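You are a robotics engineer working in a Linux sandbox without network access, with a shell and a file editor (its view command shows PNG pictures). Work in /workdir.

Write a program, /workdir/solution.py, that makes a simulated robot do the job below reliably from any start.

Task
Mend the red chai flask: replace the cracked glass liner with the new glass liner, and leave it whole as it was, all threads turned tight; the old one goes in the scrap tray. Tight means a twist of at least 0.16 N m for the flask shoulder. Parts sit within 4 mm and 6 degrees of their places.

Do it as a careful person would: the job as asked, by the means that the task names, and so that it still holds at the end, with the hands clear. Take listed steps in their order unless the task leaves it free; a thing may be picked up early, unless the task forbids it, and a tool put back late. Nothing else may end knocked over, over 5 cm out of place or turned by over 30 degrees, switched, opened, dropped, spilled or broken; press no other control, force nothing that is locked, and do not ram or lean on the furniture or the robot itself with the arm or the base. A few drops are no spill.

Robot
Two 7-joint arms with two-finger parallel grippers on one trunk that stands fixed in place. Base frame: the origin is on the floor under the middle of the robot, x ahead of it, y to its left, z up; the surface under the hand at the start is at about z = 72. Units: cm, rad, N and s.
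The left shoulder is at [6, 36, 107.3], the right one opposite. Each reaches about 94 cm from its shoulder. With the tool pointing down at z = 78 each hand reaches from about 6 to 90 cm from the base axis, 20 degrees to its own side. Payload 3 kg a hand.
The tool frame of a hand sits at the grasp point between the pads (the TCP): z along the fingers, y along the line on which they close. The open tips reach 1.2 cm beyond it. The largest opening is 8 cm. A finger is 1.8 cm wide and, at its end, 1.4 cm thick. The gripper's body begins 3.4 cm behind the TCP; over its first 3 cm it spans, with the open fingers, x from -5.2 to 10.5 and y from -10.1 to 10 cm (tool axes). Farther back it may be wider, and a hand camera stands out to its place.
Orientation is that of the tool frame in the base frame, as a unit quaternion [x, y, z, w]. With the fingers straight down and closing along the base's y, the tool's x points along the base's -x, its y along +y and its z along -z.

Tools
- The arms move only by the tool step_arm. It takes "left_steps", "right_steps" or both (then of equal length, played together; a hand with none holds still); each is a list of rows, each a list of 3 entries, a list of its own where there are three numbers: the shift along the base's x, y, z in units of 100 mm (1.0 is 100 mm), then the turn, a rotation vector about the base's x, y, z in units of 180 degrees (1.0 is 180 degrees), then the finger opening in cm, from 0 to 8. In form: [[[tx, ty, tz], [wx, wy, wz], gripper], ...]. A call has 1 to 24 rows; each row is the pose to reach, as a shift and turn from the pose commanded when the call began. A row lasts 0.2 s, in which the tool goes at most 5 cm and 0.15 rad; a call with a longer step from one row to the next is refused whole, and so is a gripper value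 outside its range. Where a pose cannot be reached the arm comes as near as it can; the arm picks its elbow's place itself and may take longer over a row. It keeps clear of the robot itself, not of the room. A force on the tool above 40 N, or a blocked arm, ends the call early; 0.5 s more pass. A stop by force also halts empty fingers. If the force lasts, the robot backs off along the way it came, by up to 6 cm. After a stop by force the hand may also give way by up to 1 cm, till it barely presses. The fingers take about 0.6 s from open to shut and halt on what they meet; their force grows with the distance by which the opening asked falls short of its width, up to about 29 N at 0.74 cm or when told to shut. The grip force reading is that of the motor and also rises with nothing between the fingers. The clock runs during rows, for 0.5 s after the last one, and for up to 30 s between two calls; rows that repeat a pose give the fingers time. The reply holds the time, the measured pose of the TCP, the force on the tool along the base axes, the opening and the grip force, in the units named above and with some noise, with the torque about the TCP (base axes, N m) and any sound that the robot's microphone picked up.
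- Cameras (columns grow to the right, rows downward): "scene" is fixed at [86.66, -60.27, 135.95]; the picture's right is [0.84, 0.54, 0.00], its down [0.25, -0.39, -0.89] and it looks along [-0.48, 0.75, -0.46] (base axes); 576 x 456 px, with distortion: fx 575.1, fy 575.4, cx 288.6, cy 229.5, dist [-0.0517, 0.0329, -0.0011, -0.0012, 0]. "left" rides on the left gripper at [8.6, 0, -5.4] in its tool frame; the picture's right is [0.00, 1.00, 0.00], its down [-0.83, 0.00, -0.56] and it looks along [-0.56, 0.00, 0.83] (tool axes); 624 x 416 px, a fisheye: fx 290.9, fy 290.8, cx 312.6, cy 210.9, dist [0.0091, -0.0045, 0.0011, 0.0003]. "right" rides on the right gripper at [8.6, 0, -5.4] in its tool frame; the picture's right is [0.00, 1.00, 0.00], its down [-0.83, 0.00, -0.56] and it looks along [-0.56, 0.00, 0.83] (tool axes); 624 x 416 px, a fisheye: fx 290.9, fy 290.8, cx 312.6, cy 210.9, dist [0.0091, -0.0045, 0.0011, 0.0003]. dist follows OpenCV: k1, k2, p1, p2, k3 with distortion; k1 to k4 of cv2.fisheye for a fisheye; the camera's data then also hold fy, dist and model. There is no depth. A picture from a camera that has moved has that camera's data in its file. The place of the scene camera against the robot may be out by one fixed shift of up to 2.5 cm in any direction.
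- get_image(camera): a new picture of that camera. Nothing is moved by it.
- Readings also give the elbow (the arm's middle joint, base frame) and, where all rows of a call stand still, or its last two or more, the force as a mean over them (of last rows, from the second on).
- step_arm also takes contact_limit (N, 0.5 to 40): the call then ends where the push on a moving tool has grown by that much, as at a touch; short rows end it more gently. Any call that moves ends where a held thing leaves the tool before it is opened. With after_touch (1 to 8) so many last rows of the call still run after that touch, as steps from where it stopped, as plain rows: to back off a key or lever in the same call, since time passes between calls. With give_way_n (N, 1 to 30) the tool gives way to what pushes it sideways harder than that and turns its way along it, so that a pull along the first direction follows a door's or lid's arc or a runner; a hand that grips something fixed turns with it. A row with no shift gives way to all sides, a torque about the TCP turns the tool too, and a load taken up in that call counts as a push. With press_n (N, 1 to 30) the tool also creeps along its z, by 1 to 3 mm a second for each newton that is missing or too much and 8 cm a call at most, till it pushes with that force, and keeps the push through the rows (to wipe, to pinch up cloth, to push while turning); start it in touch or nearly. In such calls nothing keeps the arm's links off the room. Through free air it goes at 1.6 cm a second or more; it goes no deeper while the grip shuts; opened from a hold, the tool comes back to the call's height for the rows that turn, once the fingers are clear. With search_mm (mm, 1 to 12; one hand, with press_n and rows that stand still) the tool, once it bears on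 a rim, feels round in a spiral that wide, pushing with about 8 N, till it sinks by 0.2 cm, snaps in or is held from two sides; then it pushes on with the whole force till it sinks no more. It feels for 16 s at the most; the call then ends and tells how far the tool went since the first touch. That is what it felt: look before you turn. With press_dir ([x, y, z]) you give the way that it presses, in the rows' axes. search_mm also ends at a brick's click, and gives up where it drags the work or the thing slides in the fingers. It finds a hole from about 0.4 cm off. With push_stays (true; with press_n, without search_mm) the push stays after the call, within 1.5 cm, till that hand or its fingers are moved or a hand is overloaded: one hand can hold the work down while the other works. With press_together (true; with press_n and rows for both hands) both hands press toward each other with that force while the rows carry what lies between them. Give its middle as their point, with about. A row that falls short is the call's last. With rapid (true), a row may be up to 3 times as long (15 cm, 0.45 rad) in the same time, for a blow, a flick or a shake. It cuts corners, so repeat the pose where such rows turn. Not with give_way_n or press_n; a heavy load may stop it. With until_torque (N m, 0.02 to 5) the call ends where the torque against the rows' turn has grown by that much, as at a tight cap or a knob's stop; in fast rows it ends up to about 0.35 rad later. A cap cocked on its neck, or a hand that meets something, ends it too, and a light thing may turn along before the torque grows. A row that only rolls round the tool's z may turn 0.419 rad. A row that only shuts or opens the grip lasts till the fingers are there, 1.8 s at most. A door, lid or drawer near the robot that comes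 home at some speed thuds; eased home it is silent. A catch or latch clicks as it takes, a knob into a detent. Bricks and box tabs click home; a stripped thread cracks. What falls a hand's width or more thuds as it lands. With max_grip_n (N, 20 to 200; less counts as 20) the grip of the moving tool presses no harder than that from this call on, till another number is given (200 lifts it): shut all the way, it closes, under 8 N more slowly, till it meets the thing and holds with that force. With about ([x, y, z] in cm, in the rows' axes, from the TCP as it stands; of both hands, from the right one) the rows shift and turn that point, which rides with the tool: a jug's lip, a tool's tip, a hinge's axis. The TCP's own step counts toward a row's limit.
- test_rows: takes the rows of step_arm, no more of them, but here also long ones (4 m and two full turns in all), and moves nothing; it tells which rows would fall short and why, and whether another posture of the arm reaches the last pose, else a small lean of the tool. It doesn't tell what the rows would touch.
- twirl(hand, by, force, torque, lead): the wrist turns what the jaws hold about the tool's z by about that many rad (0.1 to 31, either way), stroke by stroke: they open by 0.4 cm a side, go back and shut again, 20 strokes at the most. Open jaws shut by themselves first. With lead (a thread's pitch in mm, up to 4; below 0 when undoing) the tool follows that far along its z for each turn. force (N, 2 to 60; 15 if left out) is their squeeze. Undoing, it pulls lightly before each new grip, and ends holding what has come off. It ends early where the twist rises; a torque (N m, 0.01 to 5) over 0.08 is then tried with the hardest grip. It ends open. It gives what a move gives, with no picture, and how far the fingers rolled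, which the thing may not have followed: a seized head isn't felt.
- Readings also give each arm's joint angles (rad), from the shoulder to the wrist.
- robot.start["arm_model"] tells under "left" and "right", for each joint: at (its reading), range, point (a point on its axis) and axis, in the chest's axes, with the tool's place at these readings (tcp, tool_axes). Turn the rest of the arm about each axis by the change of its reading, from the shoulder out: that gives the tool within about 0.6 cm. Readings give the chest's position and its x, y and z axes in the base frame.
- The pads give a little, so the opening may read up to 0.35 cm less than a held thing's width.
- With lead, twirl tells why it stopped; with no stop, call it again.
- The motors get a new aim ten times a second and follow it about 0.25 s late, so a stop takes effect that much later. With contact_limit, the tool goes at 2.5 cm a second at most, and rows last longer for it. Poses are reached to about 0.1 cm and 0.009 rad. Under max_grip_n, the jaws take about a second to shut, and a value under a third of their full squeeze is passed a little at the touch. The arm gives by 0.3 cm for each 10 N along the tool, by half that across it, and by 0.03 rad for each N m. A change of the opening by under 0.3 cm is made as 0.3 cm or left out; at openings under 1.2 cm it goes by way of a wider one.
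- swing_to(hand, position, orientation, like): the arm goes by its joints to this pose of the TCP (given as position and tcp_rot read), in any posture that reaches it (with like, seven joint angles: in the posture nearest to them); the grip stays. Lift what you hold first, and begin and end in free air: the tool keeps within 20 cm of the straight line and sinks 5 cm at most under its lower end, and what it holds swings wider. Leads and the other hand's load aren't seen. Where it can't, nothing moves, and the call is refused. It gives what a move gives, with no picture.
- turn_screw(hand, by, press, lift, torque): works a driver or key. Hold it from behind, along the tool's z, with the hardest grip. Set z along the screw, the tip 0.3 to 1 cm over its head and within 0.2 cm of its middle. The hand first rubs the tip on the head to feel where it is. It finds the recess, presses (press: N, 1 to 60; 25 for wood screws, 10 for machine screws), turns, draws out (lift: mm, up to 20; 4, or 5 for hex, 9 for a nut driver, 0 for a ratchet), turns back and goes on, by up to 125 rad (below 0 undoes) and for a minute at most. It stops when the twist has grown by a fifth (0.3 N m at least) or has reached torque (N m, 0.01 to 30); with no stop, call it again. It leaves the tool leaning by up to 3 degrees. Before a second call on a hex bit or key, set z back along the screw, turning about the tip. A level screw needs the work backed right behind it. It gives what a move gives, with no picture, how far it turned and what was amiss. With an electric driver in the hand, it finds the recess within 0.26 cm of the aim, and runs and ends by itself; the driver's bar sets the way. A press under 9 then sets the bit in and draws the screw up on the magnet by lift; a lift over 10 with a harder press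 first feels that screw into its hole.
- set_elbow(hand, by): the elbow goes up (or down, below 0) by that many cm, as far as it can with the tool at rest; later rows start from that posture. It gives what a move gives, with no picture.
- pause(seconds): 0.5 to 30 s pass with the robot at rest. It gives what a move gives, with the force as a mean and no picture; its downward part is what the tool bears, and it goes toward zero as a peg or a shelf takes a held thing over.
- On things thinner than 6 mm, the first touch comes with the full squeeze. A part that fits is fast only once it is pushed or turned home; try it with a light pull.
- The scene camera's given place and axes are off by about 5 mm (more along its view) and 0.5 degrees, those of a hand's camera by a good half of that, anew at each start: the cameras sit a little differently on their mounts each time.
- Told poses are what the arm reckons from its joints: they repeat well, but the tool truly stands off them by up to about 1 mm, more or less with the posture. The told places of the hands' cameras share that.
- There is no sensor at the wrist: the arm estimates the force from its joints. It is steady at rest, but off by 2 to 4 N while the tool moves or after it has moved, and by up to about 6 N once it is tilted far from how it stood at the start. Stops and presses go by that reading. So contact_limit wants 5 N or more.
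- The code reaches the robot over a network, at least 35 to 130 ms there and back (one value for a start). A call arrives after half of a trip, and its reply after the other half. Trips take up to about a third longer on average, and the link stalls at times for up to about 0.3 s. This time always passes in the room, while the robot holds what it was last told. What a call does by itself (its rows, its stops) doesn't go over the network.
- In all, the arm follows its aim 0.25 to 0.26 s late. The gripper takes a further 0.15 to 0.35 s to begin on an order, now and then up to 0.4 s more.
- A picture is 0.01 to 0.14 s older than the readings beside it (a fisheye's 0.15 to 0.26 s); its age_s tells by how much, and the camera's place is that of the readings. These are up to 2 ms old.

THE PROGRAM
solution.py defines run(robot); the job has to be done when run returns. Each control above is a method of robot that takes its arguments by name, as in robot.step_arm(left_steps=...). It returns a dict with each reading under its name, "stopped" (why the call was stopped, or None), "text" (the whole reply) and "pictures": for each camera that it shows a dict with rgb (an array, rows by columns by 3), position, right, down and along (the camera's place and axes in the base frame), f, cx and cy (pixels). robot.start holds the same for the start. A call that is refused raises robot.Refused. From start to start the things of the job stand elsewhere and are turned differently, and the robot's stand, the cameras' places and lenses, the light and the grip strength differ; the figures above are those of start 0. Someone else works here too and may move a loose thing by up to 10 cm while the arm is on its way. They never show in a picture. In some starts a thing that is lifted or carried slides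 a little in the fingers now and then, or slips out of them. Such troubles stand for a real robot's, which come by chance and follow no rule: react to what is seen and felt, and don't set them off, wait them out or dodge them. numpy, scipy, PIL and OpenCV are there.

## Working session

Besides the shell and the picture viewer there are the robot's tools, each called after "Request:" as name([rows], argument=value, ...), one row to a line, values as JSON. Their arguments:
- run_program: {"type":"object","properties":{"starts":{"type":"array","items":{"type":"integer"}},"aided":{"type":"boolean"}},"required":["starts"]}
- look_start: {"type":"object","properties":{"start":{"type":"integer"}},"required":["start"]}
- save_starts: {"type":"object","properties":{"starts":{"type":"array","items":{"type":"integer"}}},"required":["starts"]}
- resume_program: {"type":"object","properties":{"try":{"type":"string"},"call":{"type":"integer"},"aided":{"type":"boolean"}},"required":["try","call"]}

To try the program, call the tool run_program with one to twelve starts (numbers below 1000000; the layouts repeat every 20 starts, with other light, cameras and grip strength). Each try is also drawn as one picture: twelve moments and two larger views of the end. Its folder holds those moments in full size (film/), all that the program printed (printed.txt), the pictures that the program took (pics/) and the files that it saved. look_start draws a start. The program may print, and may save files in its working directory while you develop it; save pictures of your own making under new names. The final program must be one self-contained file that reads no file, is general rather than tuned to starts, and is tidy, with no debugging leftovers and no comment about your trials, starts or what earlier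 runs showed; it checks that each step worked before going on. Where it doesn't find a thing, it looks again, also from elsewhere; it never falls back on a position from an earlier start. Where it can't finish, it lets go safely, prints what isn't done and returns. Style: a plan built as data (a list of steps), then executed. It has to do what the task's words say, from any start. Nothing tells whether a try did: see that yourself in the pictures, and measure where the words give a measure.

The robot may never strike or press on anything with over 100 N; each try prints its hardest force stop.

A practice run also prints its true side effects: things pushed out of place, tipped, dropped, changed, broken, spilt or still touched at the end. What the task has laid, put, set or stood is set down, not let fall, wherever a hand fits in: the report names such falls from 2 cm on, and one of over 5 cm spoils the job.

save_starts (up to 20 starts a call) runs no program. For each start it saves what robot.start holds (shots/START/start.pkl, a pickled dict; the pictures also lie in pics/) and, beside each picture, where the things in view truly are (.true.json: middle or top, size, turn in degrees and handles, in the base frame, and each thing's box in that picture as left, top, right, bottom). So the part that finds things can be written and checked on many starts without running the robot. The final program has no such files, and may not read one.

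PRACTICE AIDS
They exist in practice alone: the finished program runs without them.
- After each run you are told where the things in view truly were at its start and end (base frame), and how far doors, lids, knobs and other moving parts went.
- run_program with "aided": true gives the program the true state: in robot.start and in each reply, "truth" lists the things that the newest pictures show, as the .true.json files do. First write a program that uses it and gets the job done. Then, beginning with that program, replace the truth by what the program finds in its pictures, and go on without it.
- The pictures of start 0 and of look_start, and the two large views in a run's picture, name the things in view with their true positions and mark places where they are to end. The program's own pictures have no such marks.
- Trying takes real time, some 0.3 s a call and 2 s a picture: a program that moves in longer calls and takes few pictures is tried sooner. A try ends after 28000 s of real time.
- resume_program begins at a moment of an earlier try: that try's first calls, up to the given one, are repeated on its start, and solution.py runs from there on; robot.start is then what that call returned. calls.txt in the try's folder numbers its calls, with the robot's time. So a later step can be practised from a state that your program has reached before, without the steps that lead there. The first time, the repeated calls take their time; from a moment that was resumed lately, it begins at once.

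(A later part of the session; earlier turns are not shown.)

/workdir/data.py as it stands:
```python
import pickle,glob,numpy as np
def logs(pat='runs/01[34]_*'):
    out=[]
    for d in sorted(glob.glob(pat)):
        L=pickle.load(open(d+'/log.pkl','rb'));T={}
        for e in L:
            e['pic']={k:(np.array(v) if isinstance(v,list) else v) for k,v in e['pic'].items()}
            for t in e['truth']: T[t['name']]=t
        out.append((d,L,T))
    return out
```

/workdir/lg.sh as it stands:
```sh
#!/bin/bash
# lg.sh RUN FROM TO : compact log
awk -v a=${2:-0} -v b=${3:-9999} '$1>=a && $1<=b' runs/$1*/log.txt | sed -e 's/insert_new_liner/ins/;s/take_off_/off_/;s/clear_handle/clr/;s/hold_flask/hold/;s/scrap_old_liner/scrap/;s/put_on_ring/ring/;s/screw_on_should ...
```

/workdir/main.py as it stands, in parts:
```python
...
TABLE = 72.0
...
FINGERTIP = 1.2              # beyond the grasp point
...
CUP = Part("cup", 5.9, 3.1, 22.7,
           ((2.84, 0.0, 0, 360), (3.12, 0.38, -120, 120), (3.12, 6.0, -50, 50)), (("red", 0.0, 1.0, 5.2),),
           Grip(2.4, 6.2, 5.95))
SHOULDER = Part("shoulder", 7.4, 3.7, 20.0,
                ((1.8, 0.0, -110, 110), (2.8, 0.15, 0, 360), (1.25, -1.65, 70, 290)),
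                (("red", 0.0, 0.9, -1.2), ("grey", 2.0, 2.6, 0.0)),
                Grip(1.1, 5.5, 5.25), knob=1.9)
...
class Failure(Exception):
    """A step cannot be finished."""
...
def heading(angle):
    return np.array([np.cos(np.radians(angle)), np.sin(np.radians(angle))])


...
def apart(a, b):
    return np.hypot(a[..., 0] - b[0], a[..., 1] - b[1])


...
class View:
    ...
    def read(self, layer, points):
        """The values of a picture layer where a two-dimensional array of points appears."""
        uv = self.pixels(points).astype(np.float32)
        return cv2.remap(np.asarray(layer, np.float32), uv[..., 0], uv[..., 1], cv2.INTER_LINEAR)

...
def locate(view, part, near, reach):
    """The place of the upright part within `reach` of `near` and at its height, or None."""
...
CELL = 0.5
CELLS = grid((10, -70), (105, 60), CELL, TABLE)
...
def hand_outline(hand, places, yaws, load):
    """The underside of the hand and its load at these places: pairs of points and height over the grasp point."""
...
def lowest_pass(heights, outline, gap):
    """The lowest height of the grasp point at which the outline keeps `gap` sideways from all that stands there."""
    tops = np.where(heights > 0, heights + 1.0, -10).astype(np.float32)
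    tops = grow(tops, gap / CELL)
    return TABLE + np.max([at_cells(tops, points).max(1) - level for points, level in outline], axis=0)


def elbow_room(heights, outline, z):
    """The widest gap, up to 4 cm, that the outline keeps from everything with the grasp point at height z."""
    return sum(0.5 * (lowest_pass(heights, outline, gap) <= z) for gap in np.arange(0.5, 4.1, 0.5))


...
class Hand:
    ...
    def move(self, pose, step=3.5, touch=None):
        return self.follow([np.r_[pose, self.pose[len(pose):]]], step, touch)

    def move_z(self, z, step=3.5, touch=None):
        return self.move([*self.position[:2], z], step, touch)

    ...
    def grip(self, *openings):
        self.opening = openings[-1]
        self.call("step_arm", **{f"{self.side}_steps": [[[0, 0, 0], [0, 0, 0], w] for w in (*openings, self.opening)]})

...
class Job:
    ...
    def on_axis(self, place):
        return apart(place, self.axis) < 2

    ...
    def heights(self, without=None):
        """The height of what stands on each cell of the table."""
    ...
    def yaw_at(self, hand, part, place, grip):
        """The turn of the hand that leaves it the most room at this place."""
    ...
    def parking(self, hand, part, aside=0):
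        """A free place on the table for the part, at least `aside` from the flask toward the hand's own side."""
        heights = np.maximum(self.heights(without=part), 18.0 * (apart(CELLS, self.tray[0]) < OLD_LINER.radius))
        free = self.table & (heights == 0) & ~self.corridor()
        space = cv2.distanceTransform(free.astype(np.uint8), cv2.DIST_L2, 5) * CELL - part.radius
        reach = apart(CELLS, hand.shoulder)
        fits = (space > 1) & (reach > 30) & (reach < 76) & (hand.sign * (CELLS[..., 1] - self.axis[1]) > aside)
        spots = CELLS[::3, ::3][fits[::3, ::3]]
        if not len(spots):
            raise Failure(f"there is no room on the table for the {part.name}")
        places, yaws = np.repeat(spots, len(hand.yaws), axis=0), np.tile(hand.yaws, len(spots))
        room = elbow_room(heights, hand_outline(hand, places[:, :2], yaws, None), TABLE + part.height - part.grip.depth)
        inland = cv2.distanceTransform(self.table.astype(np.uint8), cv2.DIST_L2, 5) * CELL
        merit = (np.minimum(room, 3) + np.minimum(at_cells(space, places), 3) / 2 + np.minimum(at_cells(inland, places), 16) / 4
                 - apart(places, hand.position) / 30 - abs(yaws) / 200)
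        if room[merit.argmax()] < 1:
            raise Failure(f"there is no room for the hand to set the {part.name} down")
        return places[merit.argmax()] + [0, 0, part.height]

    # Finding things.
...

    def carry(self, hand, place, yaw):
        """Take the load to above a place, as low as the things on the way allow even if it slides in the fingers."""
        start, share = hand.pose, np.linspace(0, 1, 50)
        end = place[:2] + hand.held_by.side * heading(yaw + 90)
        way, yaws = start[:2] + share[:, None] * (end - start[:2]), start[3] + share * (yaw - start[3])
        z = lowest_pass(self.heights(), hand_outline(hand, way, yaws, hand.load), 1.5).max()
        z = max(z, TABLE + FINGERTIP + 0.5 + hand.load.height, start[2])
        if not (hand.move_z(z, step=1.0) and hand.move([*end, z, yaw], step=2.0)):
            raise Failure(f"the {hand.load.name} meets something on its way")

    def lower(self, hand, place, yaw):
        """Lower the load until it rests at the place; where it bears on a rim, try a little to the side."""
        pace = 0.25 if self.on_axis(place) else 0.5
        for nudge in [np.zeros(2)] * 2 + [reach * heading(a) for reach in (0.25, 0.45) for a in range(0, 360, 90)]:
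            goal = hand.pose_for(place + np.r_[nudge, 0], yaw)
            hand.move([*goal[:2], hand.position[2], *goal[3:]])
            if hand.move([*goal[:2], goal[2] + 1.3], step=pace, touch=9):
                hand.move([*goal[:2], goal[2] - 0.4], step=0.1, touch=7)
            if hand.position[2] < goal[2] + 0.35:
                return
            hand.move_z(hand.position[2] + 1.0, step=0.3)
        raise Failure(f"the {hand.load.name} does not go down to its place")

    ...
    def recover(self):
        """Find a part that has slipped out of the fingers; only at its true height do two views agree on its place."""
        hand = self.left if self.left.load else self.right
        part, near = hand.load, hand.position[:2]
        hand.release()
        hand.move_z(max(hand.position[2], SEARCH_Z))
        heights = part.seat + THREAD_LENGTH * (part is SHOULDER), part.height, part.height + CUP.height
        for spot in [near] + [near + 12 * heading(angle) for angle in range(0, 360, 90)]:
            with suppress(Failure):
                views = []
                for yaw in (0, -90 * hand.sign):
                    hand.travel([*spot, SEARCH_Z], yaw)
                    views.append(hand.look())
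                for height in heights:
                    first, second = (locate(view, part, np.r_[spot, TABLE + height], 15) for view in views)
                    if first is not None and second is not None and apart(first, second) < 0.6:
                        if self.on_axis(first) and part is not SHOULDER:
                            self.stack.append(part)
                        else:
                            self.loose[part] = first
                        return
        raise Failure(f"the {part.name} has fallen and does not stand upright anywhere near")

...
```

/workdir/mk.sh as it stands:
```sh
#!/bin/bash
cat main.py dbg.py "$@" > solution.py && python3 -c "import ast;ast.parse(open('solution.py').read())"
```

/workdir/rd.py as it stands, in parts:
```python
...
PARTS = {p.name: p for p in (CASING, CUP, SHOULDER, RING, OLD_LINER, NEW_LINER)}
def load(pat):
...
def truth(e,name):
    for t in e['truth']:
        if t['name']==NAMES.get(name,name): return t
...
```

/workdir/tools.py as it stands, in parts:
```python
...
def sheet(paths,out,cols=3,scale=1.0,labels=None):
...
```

```bash
cd /workdir && ./lg.sh 031_start54 28 110 190; grep -h "lower.*contact_limit': 7" runs/030_*/log.txt runs/022_*/log.txt | grep -v STOP | cut -c1-160
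```

```text
 28 58.7 locate new liner [59.23 -19.65 89.20] err [0.03 -0.05 -0.00] sup 0.65
 29 61.0 clr/fetch/grasp r [59.21 -19.66 92.12] w 7.99 0.0 F [0 1 -2] 
 31 62.1 clr/fetch/grasp r [59.22 -19.61 91.79] w 7.99 0.1 F [-0 1 0] 
 32 63.9 clr/fetch/grasp r [59.24 -19.61 89.39] w 7.99 0.1 F [0 1 -1] L9 
 33 66.7 clr/fetch/grasp r [59.24 -19.65 88.38] w 7.99 0.1 F [0 2 -0] L6 
 34 68.9 clr/fetch/grasp r [59.24 -19.65 88.43] w 3.71 18.9 F [-0 2 2] 
 36 71.2 clr/put/carry r [59.30 -19.68 93.82] w 3.3 0.1 F [-1 2 -2] STOP r7 the held thing left the tool; the commanded pose is now the 
 37 73.0 recover r [59.30 -19.71 93.80] w 7.96 0.2 F [-1 2 -2] 
 38 74.4 recover r [59.30 -19.69 101.99] w 7.96 0.0 F [-1 2 -2] 
 40 77.9 recover r [59.26 -19.61 102.01] w 7.96 0.0 F [-0 1 -0] 
 41 77.9 locate new liner [58.93 -19.63 89.80] err [-0.37 -0.03 0.60] sup 0.38
 41 77.9 locate new liner [59.43 -19.99 89.80] err [0.13 -0.39 0.60] sup 0.63
 41 77.9 locate new liner [59.24 -19.54 89.20] err [-0.06 0.06 0.00] sup 0.57
 41 77.9 locate new liner [59.39 -19.66 89.20] err [0.09 -0.06 0.00] sup 0.81
 41 77.9 ===== clear the way to the handle
 42 82.6 clr/sight r [59.32 -19.61 98.50] w 7.96 0.1 F [-1 0 -1] 
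 43 83.6 clr/sight r [59.19 -19.51 97.45] w 7.96 0.1 F [-1 1 -1] 
 44 83.6 locate new liner [59.27 -19.61 89.20] err [-0.03 -0.01 0.00] sup 0.65
 45 83.6 locate new liner [59.29 -19.62 89.20] err [-0.01 -0.02 0.00] sup 0.64
 46 85.9 clr/fetch/grasp r [59.28 -19.61 92.31] w 7.96 0.0 F [-1 2 -1] 
 48 87.3 clr/fetch/grasp r [59.25 -19.64 91.63] w 7.96 0.2 F [-1 1 -1] 
 49 89.1 clr/fetch/grasp r [59.30 -19.66 89.42] w 7.96 0.2 F [-1 0 0] L9 
 50 92.1 clr/fetch/grasp r [59.31 -19.60 88.43] w 7.96 0.1 F [-1 1 -1] L6 
 51 94.4 clr/fetch/grasp r [59.31 -19.61 88.44] w 3.71 20.0 F [-1 1 -0] 
 53 98.7 clr/put/carry r [59.33 -19.60 102.89] w 3.71 20.8 F [-2 1 -3] 
 54 102.0 clr/put/carry r [55.05 -44.53 102.88] w 3.71 20.5 F [0 2 -2] 
 55 102.0 T new glass liner [59.2, -19.6, 80.6] -> [55.0, -44.5, 95.0] yaw -50.0 tilt 0
 56 103.5 clr/put/lower r [54.93 -44.49 102.91] w 3.71 20.6 F [-1 0 -2] 
 57 108.8 clr/put/lower r [55.02 -44.49 91.38] w 3.71 20.2 F [-1 1 -2] L9 
 58 110.2 clr/put/lower r [55.02 -44.48 89.66] w 3.71 20.6 F [-0 1 -2] L9 
 59 114.3 clr/put/lower r [55.00 -44.51 88.44] w 3.71 19.9 F [-0 1 -0] L7 STOP r17 touch
 60 116.2 clr/put r [55.00 -44.51 88.44] w 7.99 0.0 F [-1 1 -0] 
 61 118.3 clr/put r [54.99 -44.49 91.73] w 7.99 0.0 F [-1 1 -2] 
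 62 119.5 clr/put/sight r [54.98 -44.50 97.47] w 7.99 0.0 F [-0 0 -1] 
 63 119.5 T new glass liner [55.0, -44.5, 95.0] -> [55.0, -44.5, 80.6] yaw -49.0 tilt 0
 63 119.5 locate new liner [54.98 -44.53 89.20] err [-0.02 -0.03 0.00] sup 0.70
 63 119.5 ===== hold the flask by its handle
 64 120.8 hold/sight r [54.93 -44.50 98.45] w 7.99 0.1 F [-1 1 -2] 
 65 124.4 hold/sight r [54.67 2.95 103.06] w 7.99 0.1 F [-1 1 -1] 
 66 124.4 locate cup [54.50 3.06 94.70] err [-0.00 0.06 0.00] sup 0.65
 67 125.6 hold r [54.67 2.94 103.04] w 7.99 0.1 F [-2 1 -2] 
 68 130.6 hold r [54.98 -9.89 98.97] w 3.98 0.0 F [-0 -2 0] 
 69 139.1 hold r [54.87 -8.51 79.31] w 3.98 0.1 F [-1 -0 0] L12 
 70 141.9 hold/sight l [54.57 3.06 102.89] w 7.99 0.0 F [1 2 -0] 
 71 141.9 locate cup [54.58 2.98 94.70] err [0.08 -0.02 -0.00] sup 0.73
 72 144.9 hold r [54.80 -3.78 79.28] w 3.98 0.1 F [1 -1 -1] L10 
 73 146.3 hold r [54.81 -3.78 79.29] w 1.12 34.1 F [1 -1 -1] 
 74 146.3 locate cup [54.62 2.99 94.70] err [0.02 -0.01 0.00] sup 0.76
 74 146.3 ===== take the cup off
 75 146.3 locate cup [54.61 2.99 94.70] err [0.01 -0.01 -0.00] sup 0.76
 76 148.1 off_cup/fetch/grasp l [54.56 2.95 97.77] w 7.99 0.0 F [1 1 1] 
 78 149.5 off_cup/fetch/grasp l [54.58 2.99 97.14] w 7.99 0.0 F [-0 1 0] 
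 79 151.8 off_cup/fetch/grasp l [54.65 3.02 93.29] w 7.99 0.1 F [1 2 1] L9 
 80 154.6 off_cup/fetch/grasp l [54.55 2.99 92.32] w 7.99 0.0 F [1 2 0] L6 
 81 156.8 off_cup/fetch/grasp l [54.55 2.99 92.32] w 6.19 20.1 F [1 2 0] 
 83 158.4 off_cup l [54.55 3.00 92.32] w 6.15 33.6 F [1 2 0] 
 84 161.5 off_cup l [54.53 3.00 93.75] w 6.15 33.8 F [3 1 -1] ['heard: pop']
 85 163.2 off_cup l [54.56 2.99 93.81] w 6.19 20.4 F [2 1 -1] 
 86 165.8 off_cup/put/carry l [54.56 2.93 101.54] w 6.19 20.7 F [1 1 -2] 
 87 169.3 off_cup/put/carry l [77.45 17.01 101.51] w 5.88 0.0 F [0 2 0] STOP r15 the held thing left the tool; the commanded pose is now the ['heard: thud']
 88 170.7 recover l [77.46 17.01 101.50] w 7.99 0.1 F [0 2 0] 
 89 171.7 recover l [77.46 16.98 101.98] w 7.99 0.0 F [1 1 -2] 
 90 175.0 recover l [77.44 16.96 102.05] w 7.99 0.1 F [2 3 -0] 
 91 175.0 T red flask cup [54.5, 3.0, 91.8] -> [89.4, 23.7, 75.0] yaw -26.0 tilt 180
 92 178.5 recover l [77.47 17.07 101.96] w 7.99 0.1 F [1 2 -0] 
 93 178.5 locate cup None err None sup 0.00
 93 178.5 locate cup None err None sup 0.00
 93 178.5 locate cup [89.52 23.64 77.90] err [0.12 -0.06 -0.00] sup 0.79
 93 178.5 locate cup [89.55 23.73 77.90] err [0.15 0.03 -0.00] sup 0.81
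 93 178.5 ===== take the cup off
 94 181.9 off_cup/fetch/grasp/sight l [83.91 20.61 100.12] w 7.99 0.0 F [1 1 -1] 
 95 182.9 off_cup/fetch/grasp/sight l [84.15 20.89 98.91] w 7.99 0.1 F [2 1 0] 
 96 186.4 give_up l [44.03 36.00 108.00] w 7.99 0.0 F [2 1 1] 
 97 187.8 give_up/let_go r [54.80 -3.78 79.29] w 4.05 0.1 F [-0 -1 -1] 
 98 189.4 give_up/let_go r [54.99 -8.82 79.31] w 4.05 0.1 F [-1 1 -1] 
 99 194.7 give_up/let_go r [55.02 -8.74 102.67] w 4.05 0.0 F [-1 2 -2] 
100 196.1 give_up/let_go r [54.88 -8.76 103.03] w 4.05 0.1 F [-1 1 -2] 
101 197.7 give_up r [54.87 -8.77 103.04] w 7.99 0.0 F [-1 1 -2] 
102 200.3 give_up r [44.03 -36.06 107.96] w 7.99 0.0 F [-0 1 -2] 
102 200.3 real time 188 cpu 15
264  525.6 put_on_ring/put/lower l  [76.28 17.02 79.84] w 1.08 20.2 F [-2 0 5] {'contact_limit': 7}  
100  264.6 take_off_shoulder/put/lower l  [79.07 20.01 78.31] w 5.49 18.9 F [1 1 8] {'contact_limit': 7}  
 75  159.0 take_off_cup/put/lower l  [76.11 21.46 75.54] w 6.2 23.2 F [-1 -2 5] {'contact_limit': 7}  
 75  158.0 take_off_cup/put/lower l  [79.05 15.52 75.44] w 6.2 20.1 F [-2 1 6] {'contact_limit': 7}  
202  436.4 put_on_ring/put/lower l  [71.82 29.42 79.79] w 1.09 12.7 F [-1 -1 5] {'contact_limit': 7}  
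121  307.0 take_off_ring/put/lower l  [73.15 15.66 79.30] w 4.46 16.0 F [-2 0 6] {'contact_limit': 7}  
218  473.6 put_on_ring/put/lower l  [80.67 16.84 79.81] w 1.09 20.4 F [-2 1 4] {'contact_limit': 7}  
 89  235.5 take_off_shoulder/put/lower l  [66.96 30.53 78.22] w 5.45 42.8 F [-2 -1 6] {'contact_limit': 7}  
 67  142.5 take_off_cup/put/lower l  [76.03 21.47 75.47] w 6.2 34.2 F [2 -1 7] {'contact_limit': 7}  
 67  142.0 take_off_cup/put/lower l  [80.55 32.04 75.42] w 6.19 40.8 F [-1 -0 3] {'contact_limit': 7}  
```

View /workdir/runs/031_start54/film.png

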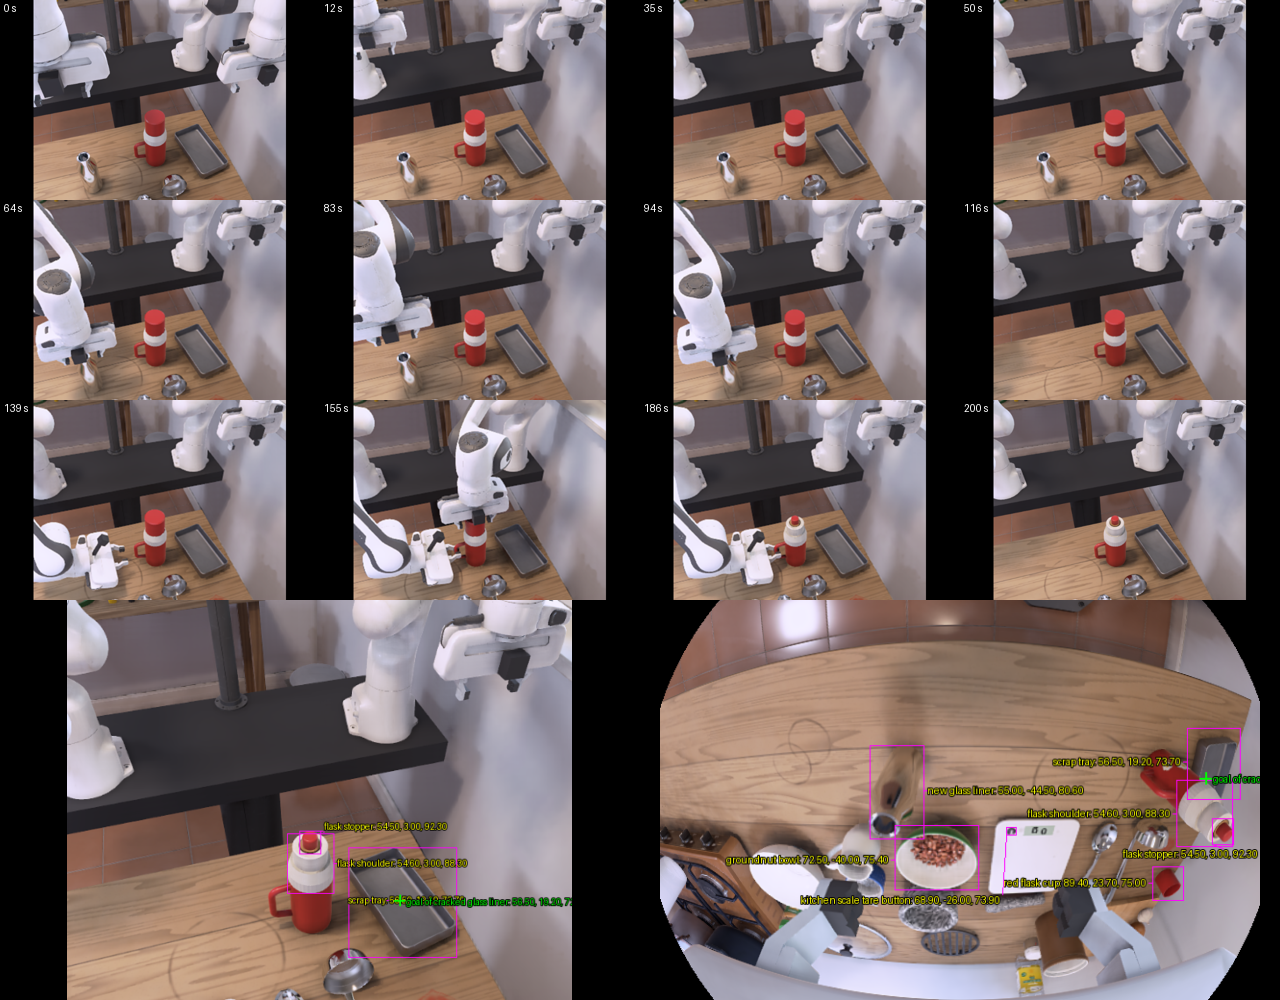

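```bash
cd /workdir && python3 - <<'EOF'
from rd import *; from tools import sheet
P=load('031_start54')
S=[e for e in P if e['n'] in (91,93)]
sheet([e['file'] for e in S],'tmp/a.png',cols=2,scale=1.0)
for e in S: print(e['n'],truth(e,'cup'))
EOF
```

```text
91 {'name': 'red flask cup', 'centre': [89.4, 23.7, 75.0], 'size': [6.2, 6.2, 5.9], 'yaw': -26.0, 'tilt': 180, 'foot_top_z': [72.0, 77.9]}
93 {'name': 'red flask cup', 'centre': [89.4, 23.7, 75.0], 'size': [6.2, 6.2, 5.9], 'yaw': -26.0, 'tilt': 180, 'foot_top_z': [72.0, 77.9]}
```

View /workdir/tmp/a.png

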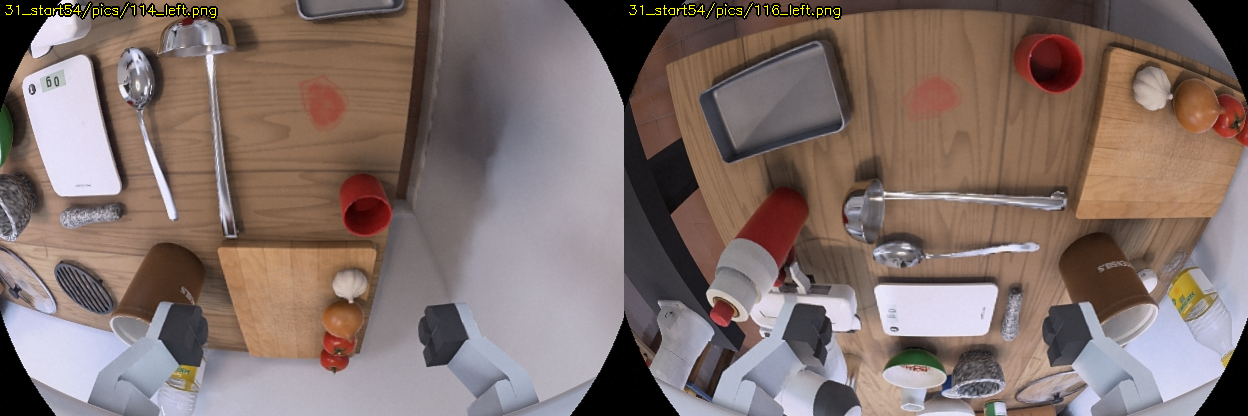

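```bash
cd /workdir && python3 - <<'EOF'
s=open('main.py').read()
def rep(a,b,n=1):
    global s
    assert s.count(a)==n,(a,s.count(a))
    s=s.replace(a,b)
a=s.index("    def carry(self"); b=s.index("    def lower(self")
s=s[:a]+'''    def carry(self, hand, place, yaw):
        """Take the load to above a place, as low as the things on the way allow even if it slides in the fingers."""
        start, share = hand.pose, np.linspace(0, 1, 50)
        end = place[:2] + hand.held_by.side * heading(yaw + 90)
        way, yaws = start[:2] + share[:, None] * (end - start[:2]), start[3] + share * (yaw - start[3])
        clear = lowest_pass(self.heights(), hand_outline(hand, way, yaws, hand.load), 1.5)
        levels = np.maximum(clear[:-1], clear[1:]).clip(TABLE + FINGERTIP + 0.5 + hand.load.height)
        levels[0] = max(levels[0], start[2])
        levels = np.minimum(np.maximum.accumulate(levels), np.maximum.accumulate(levels[::-1])[::-1])
        for leg in np.flatnonzero(np.diff(levels, append=0)):
            z = levels[leg]
            if not (hand.move_z(z, step=1.2) and hand.move([*way[leg + 1], z, yaws[leg + 1]], step=1.8)):
                raise Failure(f"the {hand.load.name} meets something on its way")

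'''+s[b:]
rep('''        inland = cv2.distanceTransform(self.table.astype(np.uint8), cv2.DIST_L2, 5) * CELL
        merit''','''        inland = cv2.distanceTransform((self.table & (reach < 84)).astype(np.uint8), cv2.DIST_L2, 5) * CELL
        merit''')
rep('''                for height in heights:
                    first, second = (locate(view, part, np.r_[spot, TABLE + height], 15) for view in views)
                    if first is not None and second is not None and apart(first, second) < 0.6:
                        if self.on_axis(first) and part is not SHOULDER:
                            self.stack.append(part)
                        else:
                            self.loose[part] = first
                        return
''','''                pairs = [[locate(view, part, np.r_[spot, TABLE + height], 15) for view in views] for height in heights]
                pairs = [(apart(a, b), (a + b) / 2) for a, b in pairs if a is not None and b is not None]
                miss, place = min(pairs, key=lambda pair: pair[0], default=(np.inf, None))
                if miss < 0.6:
                    if self.on_axis(place) and part is not SHOULDER:
                        self.stack.append(part)
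                    else:
                        self.loose[part] = place
                    return
''')
open('main.py','w').write(s)
EOF
./mk.sh; cat t9.py
```

```text
from data import *;from main import *;from tools import *
import types,time,pickle
D=logs();ims=[]
S=pickle.load(open('shots/0/start.pkl','rb'))
for d,L,T in D:
    J=Job(types.SimpleNamespace(start=S));H={'left':J.left,'right':J.right}
    V=[View(e['pic'],H[e['hand']]) for e in L]
    c=np.array(T['red flask cup']['centre']);c[2]=94.7;l=np.array(T['new glass liner']['centre']);l[2]=89.2
    for h,ids in(('left',(4,5)),('right',(7,8))):
        A=[];b=[]
        for i in ids:
            p=locate(V[i],CUP,c,12);p,q=fit_height(V[i],CUP,p)
            A.append(np.c_[np.eye(3)[:,:2],-V[i].axes.T]);b.append(p[:3]-[0,0,94.7])
        x=np.linalg.lstsq(np.vstack(A),np.hstack(b),rcond=None)[0];H[h].camera_shift=x[2:]
    J.axis=c[:2];J.handle=-90;J.tray=find_tray(V[:9],c,35)
    p=spot_in_views(V[:4],NEW_LINER,np.r_[c[:2],89.2],45);pl=grid(c-45,c+45,0.1,89.2);sc=blur(sum(grow(np.maximum(likeness(v,NEW_LINER,pl),0),4) for v in V[:4]),3);nr=apart(pl,l)<2;s=d[-2:]+f' {sc[nr].max():.2f} {sc[~nr].max():.2f} liner {None if p is None else np.round(p-l,1)[:2]}'
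    J.loose[NEW_LINER]=l
    movable=(box_cells(*J.tray,TRAY_SIZE+4)|J.handle_cells(0,10,7)|(apart(CELLS,J.axis)<6)|(apart(CELLS,l)<5))
    J.table,J.clutter=map_table(V[:9],movable)
    J.left.readings['left_position']=c;J.left.readings['right_position']=l
    t=time.time()
    for h,part in((J.right,NEW_LINER),(J.left,CUP),(J.left,SHOULDER)):
        try:
            p=J.parking(h,part,15*(part is NEW_LINER));y=J.yaw_at(h,part,p);hh=np.maximum(J.heights(part),18.0*(apart(CELLS,J.tray[0])<2.9));rm=elbow_room(hh,hand_outline(h,np.tile(p[:2],(len(h.yaws),1)),h.yaws,None),p[2]-part.grip_depth);s+=f' | {part.name} {np.round(p-c,1)[:2]} {y} {h.yaws[rm.argmax()]} {rm.max()}'
            if part in J.stack: J.stack.remove(part)
            J.loose[part]=p
        except Failure as e: s+=str(e)
        J.held=True
    print(s,round(time.time()-t,1))
    ims.append(np.dstack([J.heights()*12,J.table*120,J.clutter*255]).clip(0,255).astype(np.uint8)[::-1].copy())
sheet(ims,'tmp/a.png',7,1.3)
```

Request:
run_program(starts=[47], aided=true)

```text
start 47: the program ran to its end; ended at 260 s after 107 calls; force stops 0; side effects: none; picture: runs/032_start47/film.png
truly, at the start (base frame, cm): new glass liner middle [59.8, -22.0, 80.6], turned -155.0 degrees; flask shoulder middle [59.5, 3.0, 88.3], turned -90.0 degrees; red flask cup middle [59.5, 3.0, 91.8], turned -90.0 degrees; scrap top [65.0, 17.6, 72.4], turned -96.0 degrees
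truly, at the end (base frame, cm): new glass liner middle [59.2, -44.5, 80.6], turned -155.0 degrees; flask stopper middle [59.4, 2.9, 93.1], turned -31.0 degrees; flask shoulder middle [59.5, 2.9, 89.1], turned -31.0 degrees; red flask cup middle [49.0, 14.0, 74.9], turned -105.0 degrees; scrap top [65.0, 17.6, 72.4], turned -96.0 degrees; scrap tray middle [65.0, 17.6, 73.7], turned -96.0 degrees
truly, parts that move: kitchen scale tare button slides from 0 (shut) to 2 (open) mm: -0 at the start, -0 to -0 on the way, -0 at the end
Stopped, as there is no room for the hand to set the shoulder down. Not done: unscrew the shoulder; take the seal ring off; put the cracked liner in the scrap tray; let go of the handle; put the new liner in; hold the flask again; put the seal ring back; screw the shoulder on tight; push the cup on; let go of the flask; check the work and take the hands away.
```

```bash
cd /workdir && cat > t16.py <<'EOF'
import glob,pickle,types,sys,time
from rd import *; from tools import sheet
S0=pickle.load(open('shots/0/start.pkl','rb'))
ims=[];lab=[];done=set()
for d in sorted(glob.glob('runs/030_*')+glob.glob('runs/022_*')):
    k=int(d.split('start')[1])%20
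    if k in done: continue
    st=[x for x in pickle.load(open(d+'/states.pkl','rb')) if x['step']=='take the cup off']
    if not st: continue
    st=st[0];done.add(k)
    J=Job(types.SimpleNamespace(start=S0));vars(J).update(st['d']);J.stack=[PARTS[n] for n in st['stack']];J.loose={PARTS[n]:v for n,v in st['loose'].items()}
    J.left.readings['left_position']=np.r_[J.axis,95]
    s=f'{k:2d} ax {J.axis.round(0)} tray {(J.tray[0][:2]-J.axis).round(0)}'
    for part in (CUP,SHOULDER):
        J.stack.remove(part)
        try:
            p=J.parking(J.left,part);y=J.yaw_at(J.left,part,p,part.grip)
            hh=np.maximum(J.heights(part),18.0*(apart(CELLS,J.tray[0])<2.9));rm=elbow_room(hh,hand_outline(J.left,np.tile(p[:2],(len(J.left.yaws),1)),J.left.yaws,None),p[2]-part.grip.depth)
            s+=f' | {part.name} {(p[:2]-J.axis).round(0)} yaw {y:.0f} room {rm.max()} reach {apart(p,J.left.shoulder):.0f}';J.loose[part]=p
        except Failure as e: s+=' | '+str(e)
    print(s)
    im=np.dstack([J.heights()*12,J.table*90,J.clutter*255]).clip(0,255).astype(np.uint8)
    for part,c in((CUP,(0,0,255)),(SHOULDER,(255,255,255))):
        if part in J.loose: im[apart(CELLS,J.loose[part])<part.radius]=c
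    im[abs(apart(CELLS,J.left.shoulder)-76)<0.3]=(0,255,255)
    ims.append(np.ascontiguousarray(im[100:230,20:180][::-1]));lab.append(str(k))
sheet(ims,'tmp/a.png',5,1.6,lab)
EOF
python3 - <<'EOF'
s=open('main.py').read()
a='''        if room[merit.argmax()] < 1:
            raise Failure(f"there is no room for the hand to set the {part.name} down")
        return places[merit.argmax()] + [0, 0, part.height]
'''
b='''        if room.max() < 1:
            raise Failure(f"there is no room for the hand to set the {part.name} down")
        return places[np.argmax(merit - 100 * (room < 1))] + [0, 0, part.height]
'''
assert a in s
open('main.py','w').write(s.replace(a,b))
EOF
python3 t16.py
```

```text
15 ax [55. 13.] tray [-5. 14.] | cup [20. 14.] yaw -90 room 3.5 reach 69 | shoulder [26. 20.] yaw 30 room 3.5 reach 75
16 ax [45.  3.] tray [ 2. 16.] | cup [27. 13.] yaw -90 room 3.0 reach 69 | shoulder [-12.   5.] yaw -15 room 3.0 reach 39
17 ax [45. 13.] tray [ 5. 18.] | cup [27. 14.] yaw -75 room 3.5 reach 66 | shoulder [-9.  8.] yaw -45 room 3.0 reach 33
18 ax [54.  3.] tray [ 1. 15.] | cup [23. 15.] yaw -90 room 4.0 reach 74 | shoulder [-13.   3.] yaw 0 room 3.5 reach 46
19 ax [45.  8.] tray [-5. 16.] | cup [25. 13.] yaw -90 room 3.0 reach 66 | shoulder [12. 12.] yaw -75 room 1.0 reach 53
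 0 ax [60.  3.] tray [ 4. 14.] | cup [-12.   5.] yaw -15 room 3.0 reach 50 | shoulder [-12.  18.] yaw 0 room 4.0 reach 44
 1 ax [50.  3.] tray [-6. 17.] | cup [14. 14.] yaw -90 room 3.0 reach 61 | shoulder [25. 17.] yaw -15 room 3.5 reach 70
 2 ax [60. 13.] tray [ 0. 16.] | cup [21. 19.] yaw 0 room 3.0 reach 75 | shoulder [-12.   4.] yaw 0 room 2.5 reach 46
 3 ax [60.  8.] tray [-4. 11.] | cup [16. 15.] yaw -75 room 4.0 reach 71 | shoulder [ 9. 21.] yaw 0 room 3.0 reach 63
 4 ax [49.  3.] tray [ 7. 18.] | cup [-9. 14.] yaw -15 room 3.0 reach 39 | shoulder [24. 14.] yaw -105 room 4.0 reach 70
 5 ax [44.  3.] tray [-6. 13.] | cup [26. 13.] yaw -105 room 3.0 reach 67 | shoulder [15. 19.] yaw 0 room 3.0 reach 55
 6 ax [45.  3.] tray [-5. 15.] | cup [28. 12.] yaw -90 room 3.5 reach 70 | shoulder [13. 14.] yaw -90 room 3.0 reach 55
 7 ax [59.  3.] tray [ 5. 15.] | cup [-10.  17.] yaw 0 room 3.0 reach 46 | shoulder [-10.   7.] yaw -45 room 2.5 reach 51
 8 ax [55.  8.] tray [-5. 15.] | cup [17. 15.] yaw -90 room 3.5 reach 67 | shoulder [26. 18.] yaw -15 room 4.0 reach 75
 9 ax [60.  3.] tray [-6. 17.] | cup [15. 14.] yaw -90 room 3.0 reach 71 | shoulder [-12.   2.] yaw 0 room 2.0 reach 52
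10 ax [44.  3.] tray [-3. 14.] | cup [29. 13.] yaw -90 room 3.5 reach 70 | shoulder [15. 14.] yaw -90 room 3.0 reach 57
11 ax [50.  3.] tray [-2. 13.] | cup [19. 14.] yaw -90 room 3.5 reach 65 | shoulder [29. 17.] yaw -15 room 3.5 reach 75
12 ax [55.  8.] tray [-1. 15.] | cup [21. 13.] yaw -105 room 3.0 reach 71 | shoulder [-13.   3.] yaw -30 room 3.0 reach 43
13 ax [50.  3.] tray [-6. 15.] | cup [19. 14.] yaw -90 room 3.5 reach 65 | shoulder [29. 17.] yaw -15 room 3.0 reach 75
14 ax [55.  3.] tray [ 2. 16.] | cup [-13.   4.] yaw 0 room 3.5 reach 46 | shoulder [24. 17.] yaw -165 room 3.5 reach 75
```

View /workdir/tmp/a.png

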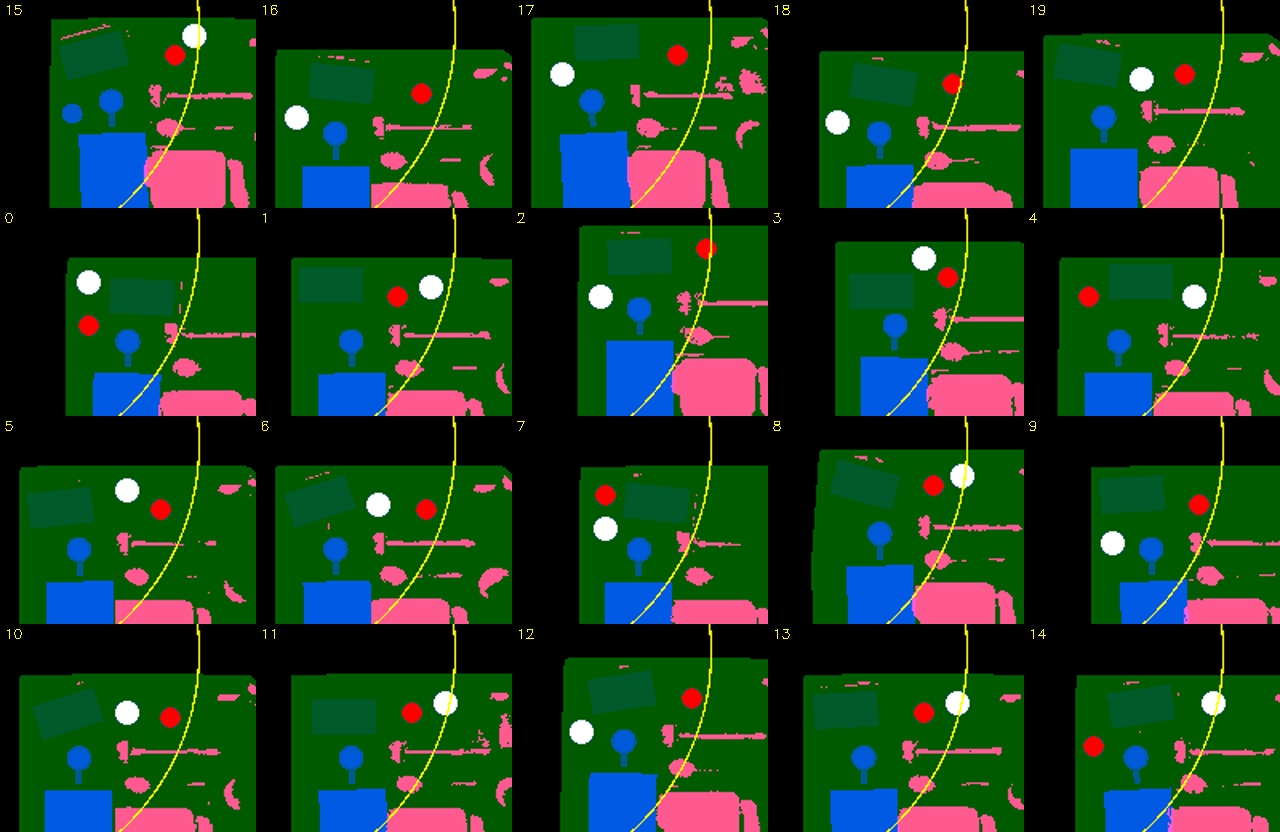

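```bash
cd /workdir && ./mk.sh
```

```text
(no output)
```

Request:
run_program(starts=[47], aided=true)

```text
start 47: the program ran to its end; ended at 775 s after 395 calls; force stops 0; side effects: none; picture: runs/033_start47/film.png
truly, at the start (base frame, cm): new glass liner middle [59.8, -22.0, 80.6], turned -155.0 degrees; flask shoulder middle [59.5, 3.0, 88.3], turned -90.0 degrees; red flask cup middle [59.5, 3.0, 91.8], turned -90.0 degrees; scrap top [65.0, 17.6, 72.4], turned -96.0 degrees
truly, at the end (base frame, cm): flask shoulder middle [59.3, 2.8, 88.3], turned -90.0 degrees; red flask cup middle [59.3, 2.8, 91.8], turned -91.0 degrees; cracked glass liner middle [65.4, 17.3, 81.0], turned -90.0 degrees; scrap tray middle [65.0, 17.6, 73.7], turned -96.0 degrees
truly, parts that move: kitchen scale tare button slides from 0 (shut) to 2 (open) mm: -0 at the start, -0 to -0 on the way, -0 at the end; left table drawer slides from 0 (shut) to 320 (open) mm: 0 at the start, 0 to 0 on the way, 0 at the end
sunk 0.81 92.63
the cup slipped out of the fingers
The flask is mended.
```

```bash
cd /workdir && grep -n "=====" runs/033_start47/log.txt | cut -d: -f2; n=$(grep "===== push the cup" runs/033_start47/log.txt | head -1 | awk '{print $1}'); ./lg.sh 033_start47 $n 999 150 | grep -v "/grasp"
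```

```text
  0    0.0 ===== find the flask, the new liner and the scrap tray
 24   49.8 ===== clear the way to the handle
 49   94.5 ===== hold the flask by its handle
 60  122.1 ===== take the cup off
 87  165.4 ===== unscrew the shoulder
128  281.5 ===== take the seal ring off
161  325.7 ===== put the cracked liner in the scrap tray
196  376.7 ===== let go of the handle
202  390.6 ===== put the new liner in
237  454.7 ===== hold the flask again
247  479.2 ===== put the seal ring back
278  519.4 ===== screw the shoulder on tight
332  658.1 ===== push the cup on
349  683.4 ===== push the cup on
380  742.7 ===== let go of the flask
385  756.0 ===== check the work and take the hands away
332 658.1 ===== push the cup on
335 662.5 locate cup [48.99 14.08 77.90] err [-0.11 -0.02 -0.00] sup 0.78
343 674.9 cup/put/carry l [49.01 14.18 79.57] w 5.9 0.3 F [1 -1 -3] STOP r5 the held thing left the tool; the commanded pose is now the 
344 676.3 recover l [49.02 14.16 79.56] w 8.0 0.1 F [1 -1 -3] 
345 678.5 recover l [49.05 14.16 102.00] w 8.0 0.0 F [1 -1 -1] 
346 679.9 recover l [49.07 14.19 102.01] w 8.0 0.0 F [2 -2 -2] 
348 683.4 recover l [48.89 14.17 102.01] w 8.0 0.1 F [1 -2 0] 
349 683.4 locate cup None err None sup 0.00
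349 683.4 locate cup None err None sup 0.00
349 683.4 locate cup [48.96 14.22 77.90] err [-0.04 0.02 0.00] sup 0.70
349 683.4 locate cup [49.06 14.23 77.90] err [0.06 0.03 -0.00] sup 0.81
349 683.4 locate cup None err None sup 0.00
349 683.4 locate cup None err None sup 0.00
349 683.4 ===== push the cup on
352 689.4 locate cup [49.00 14.21 77.90] err [0.00 0.01 -0.00] sup 0.75
359 700.2 T red flask cup [49.1, 14.0, 74.9] -> [49.0, 14.3, 75.0] yaw -106.0 tilt 0
360 702.4 cup/put/carry l [49.06 14.17 79.67] w 6.2 17.9 F [1 -1 -2] 
361 703.4 cup/put/carry l [50.04 13.07 79.58] w 6.2 17.9 F [2 -1 -2] 
362 706.2 cup/put/carry l [50.00 13.12 91.50] w 6.2 17.7 F [2 -2 -2] 
363 707.6 cup/put/carry l [53.39 9.26 91.49] w 6.2 18.0 F [-0 0 -2] 
364 710.2 cup/put/carry l [53.43 9.27 101.54] w 6.2 17.8 F [2 -1 -3] 
365 712.0 cup/put/carry l [59.20 2.84 101.51] w 6.2 18.3 F [0 -1 -2] 
366 712.0 T red flask cup [49.0, 14.3, 75.0] -> [59.2, 2.9, 100.9] yaw -91.0 tilt 0
367 713.7 cup/put/lower l [59.10 2.83 101.47] w 6.2 17.8 F [-0 -0 -0] 
368 719.1 cup/put/lower l [59.20 2.81 95.66] w 6.2 18.1 F [1 -1 -2] L9 
369 721.5 cup/put/lower l [59.18 2.82 93.60] w 6.2 18.1 F [2 -0 -2] L9 
370 726.0 cup/put/lower l [59.21 2.80 92.44] w 6.2 17.6 F [2 -0 -0] L7 STOP r19 touch
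371 727.4 cup/put l [59.19 2.80 92.42] w 8.0 0.0 F [1 0 -2] 
372 730.2 cup/put l [59.18 2.83 97.13] w 8.0 0.1 F [2 -1 -4] 
373 731.4 cup/put/sight l [59.15 2.82 103.04] w 8.0 0.0 F [1 -1 -2] 
374 731.4 T red flask cup [59.2, 2.9, 100.9] -> [59.3, 2.8, 91.9] yaw -91.0 tilt 0
374 731.4 locate cup [59.26 2.77 94.70] err [-0.04 -0.03 -0.10] sup 0.81
375 731.4 locate cup [59.28 2.83 94.70] err [-0.02 0.03 -0.10] sup 0.82
376 733.9 cup l [59.25 2.81 97.05] w 1.54 0.1 F [-0 -1 -2] 
377 738.0 cup l [59.37 2.81 96.03] w 1.54 0.1 F [0 -0 0] L8 STOP r17 touch
378 741.3 cup l [59.34 2.78 95.92] w 1.55 0.3 F [1 0 -1] L18 STOP r14 touch
379 742.7 cup/sight l [59.20 2.79 102.99] w 7.97 0.0 F [0 -0 -2] 
380 742.7 locate cup [59.20 2.84 94.70] err [-0.10 0.04 -0.00] sup 0.83
380 742.7 ===== let go of the flask
381 745.9 let_go l [44.05 35.94 107.98] w 7.97 0.1 F [0 -2 -1] 
382 747.5 let_go r [59.20 -3.90 79.34] w 4.03 0.0 F [-1 2 0] 
383 749.1 let_go r [59.18 -8.90 79.33] w 4.03 0.2 F [-1 1 1] 
384 754.5 let_go r [59.33 -8.87 102.71] w 4.03 0.2 F [1 -2 1] 
385 756.0 let_go r [59.16 -8.92 103.00] w 4.03 0.0 F [-0 -0 -0] 
385 756.0 ===== check the work and take the hands away
386 758.6 finish r [44.05 -35.98 108.07] w 4.03 0.1 F [-1 1 -1] 
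387 761.2 finish/scrap l [65.73 17.36 98.46] w 7.97 0.1 F [1 -1 -2] 
389 765.4 finish/scrap/sight l [65.27 17.24 98.58] w 7.97 0.1 F [2 -2 -2] 
390 766.4 finish/scrap/sight l [65.40 17.27 97.85] w 7.97 0.1 F [2 -2 -0] 
391 766.4 locate cracked liner [65.42 17.31 89.60] err [0.02 0.01 0.00] sup 0.73
392 767.8 finish/sight l [65.36 17.27 98.51] w 7.97 0.1 F [2 -1 -2] 
393 771.2 finish/sight l [59.18 2.84 103.02] w 7.97 0.2 F [1 -0 -1] 
394 771.2 locate cup [59.21 2.82 94.70] err [-0.09 0.02 0.00] sup 0.89
395 774.5 finish l [44.01 36.00 107.97] w 7.97 0.0 F [3 -1 -1] 
395 774.5 real time 966 cpu 30
```

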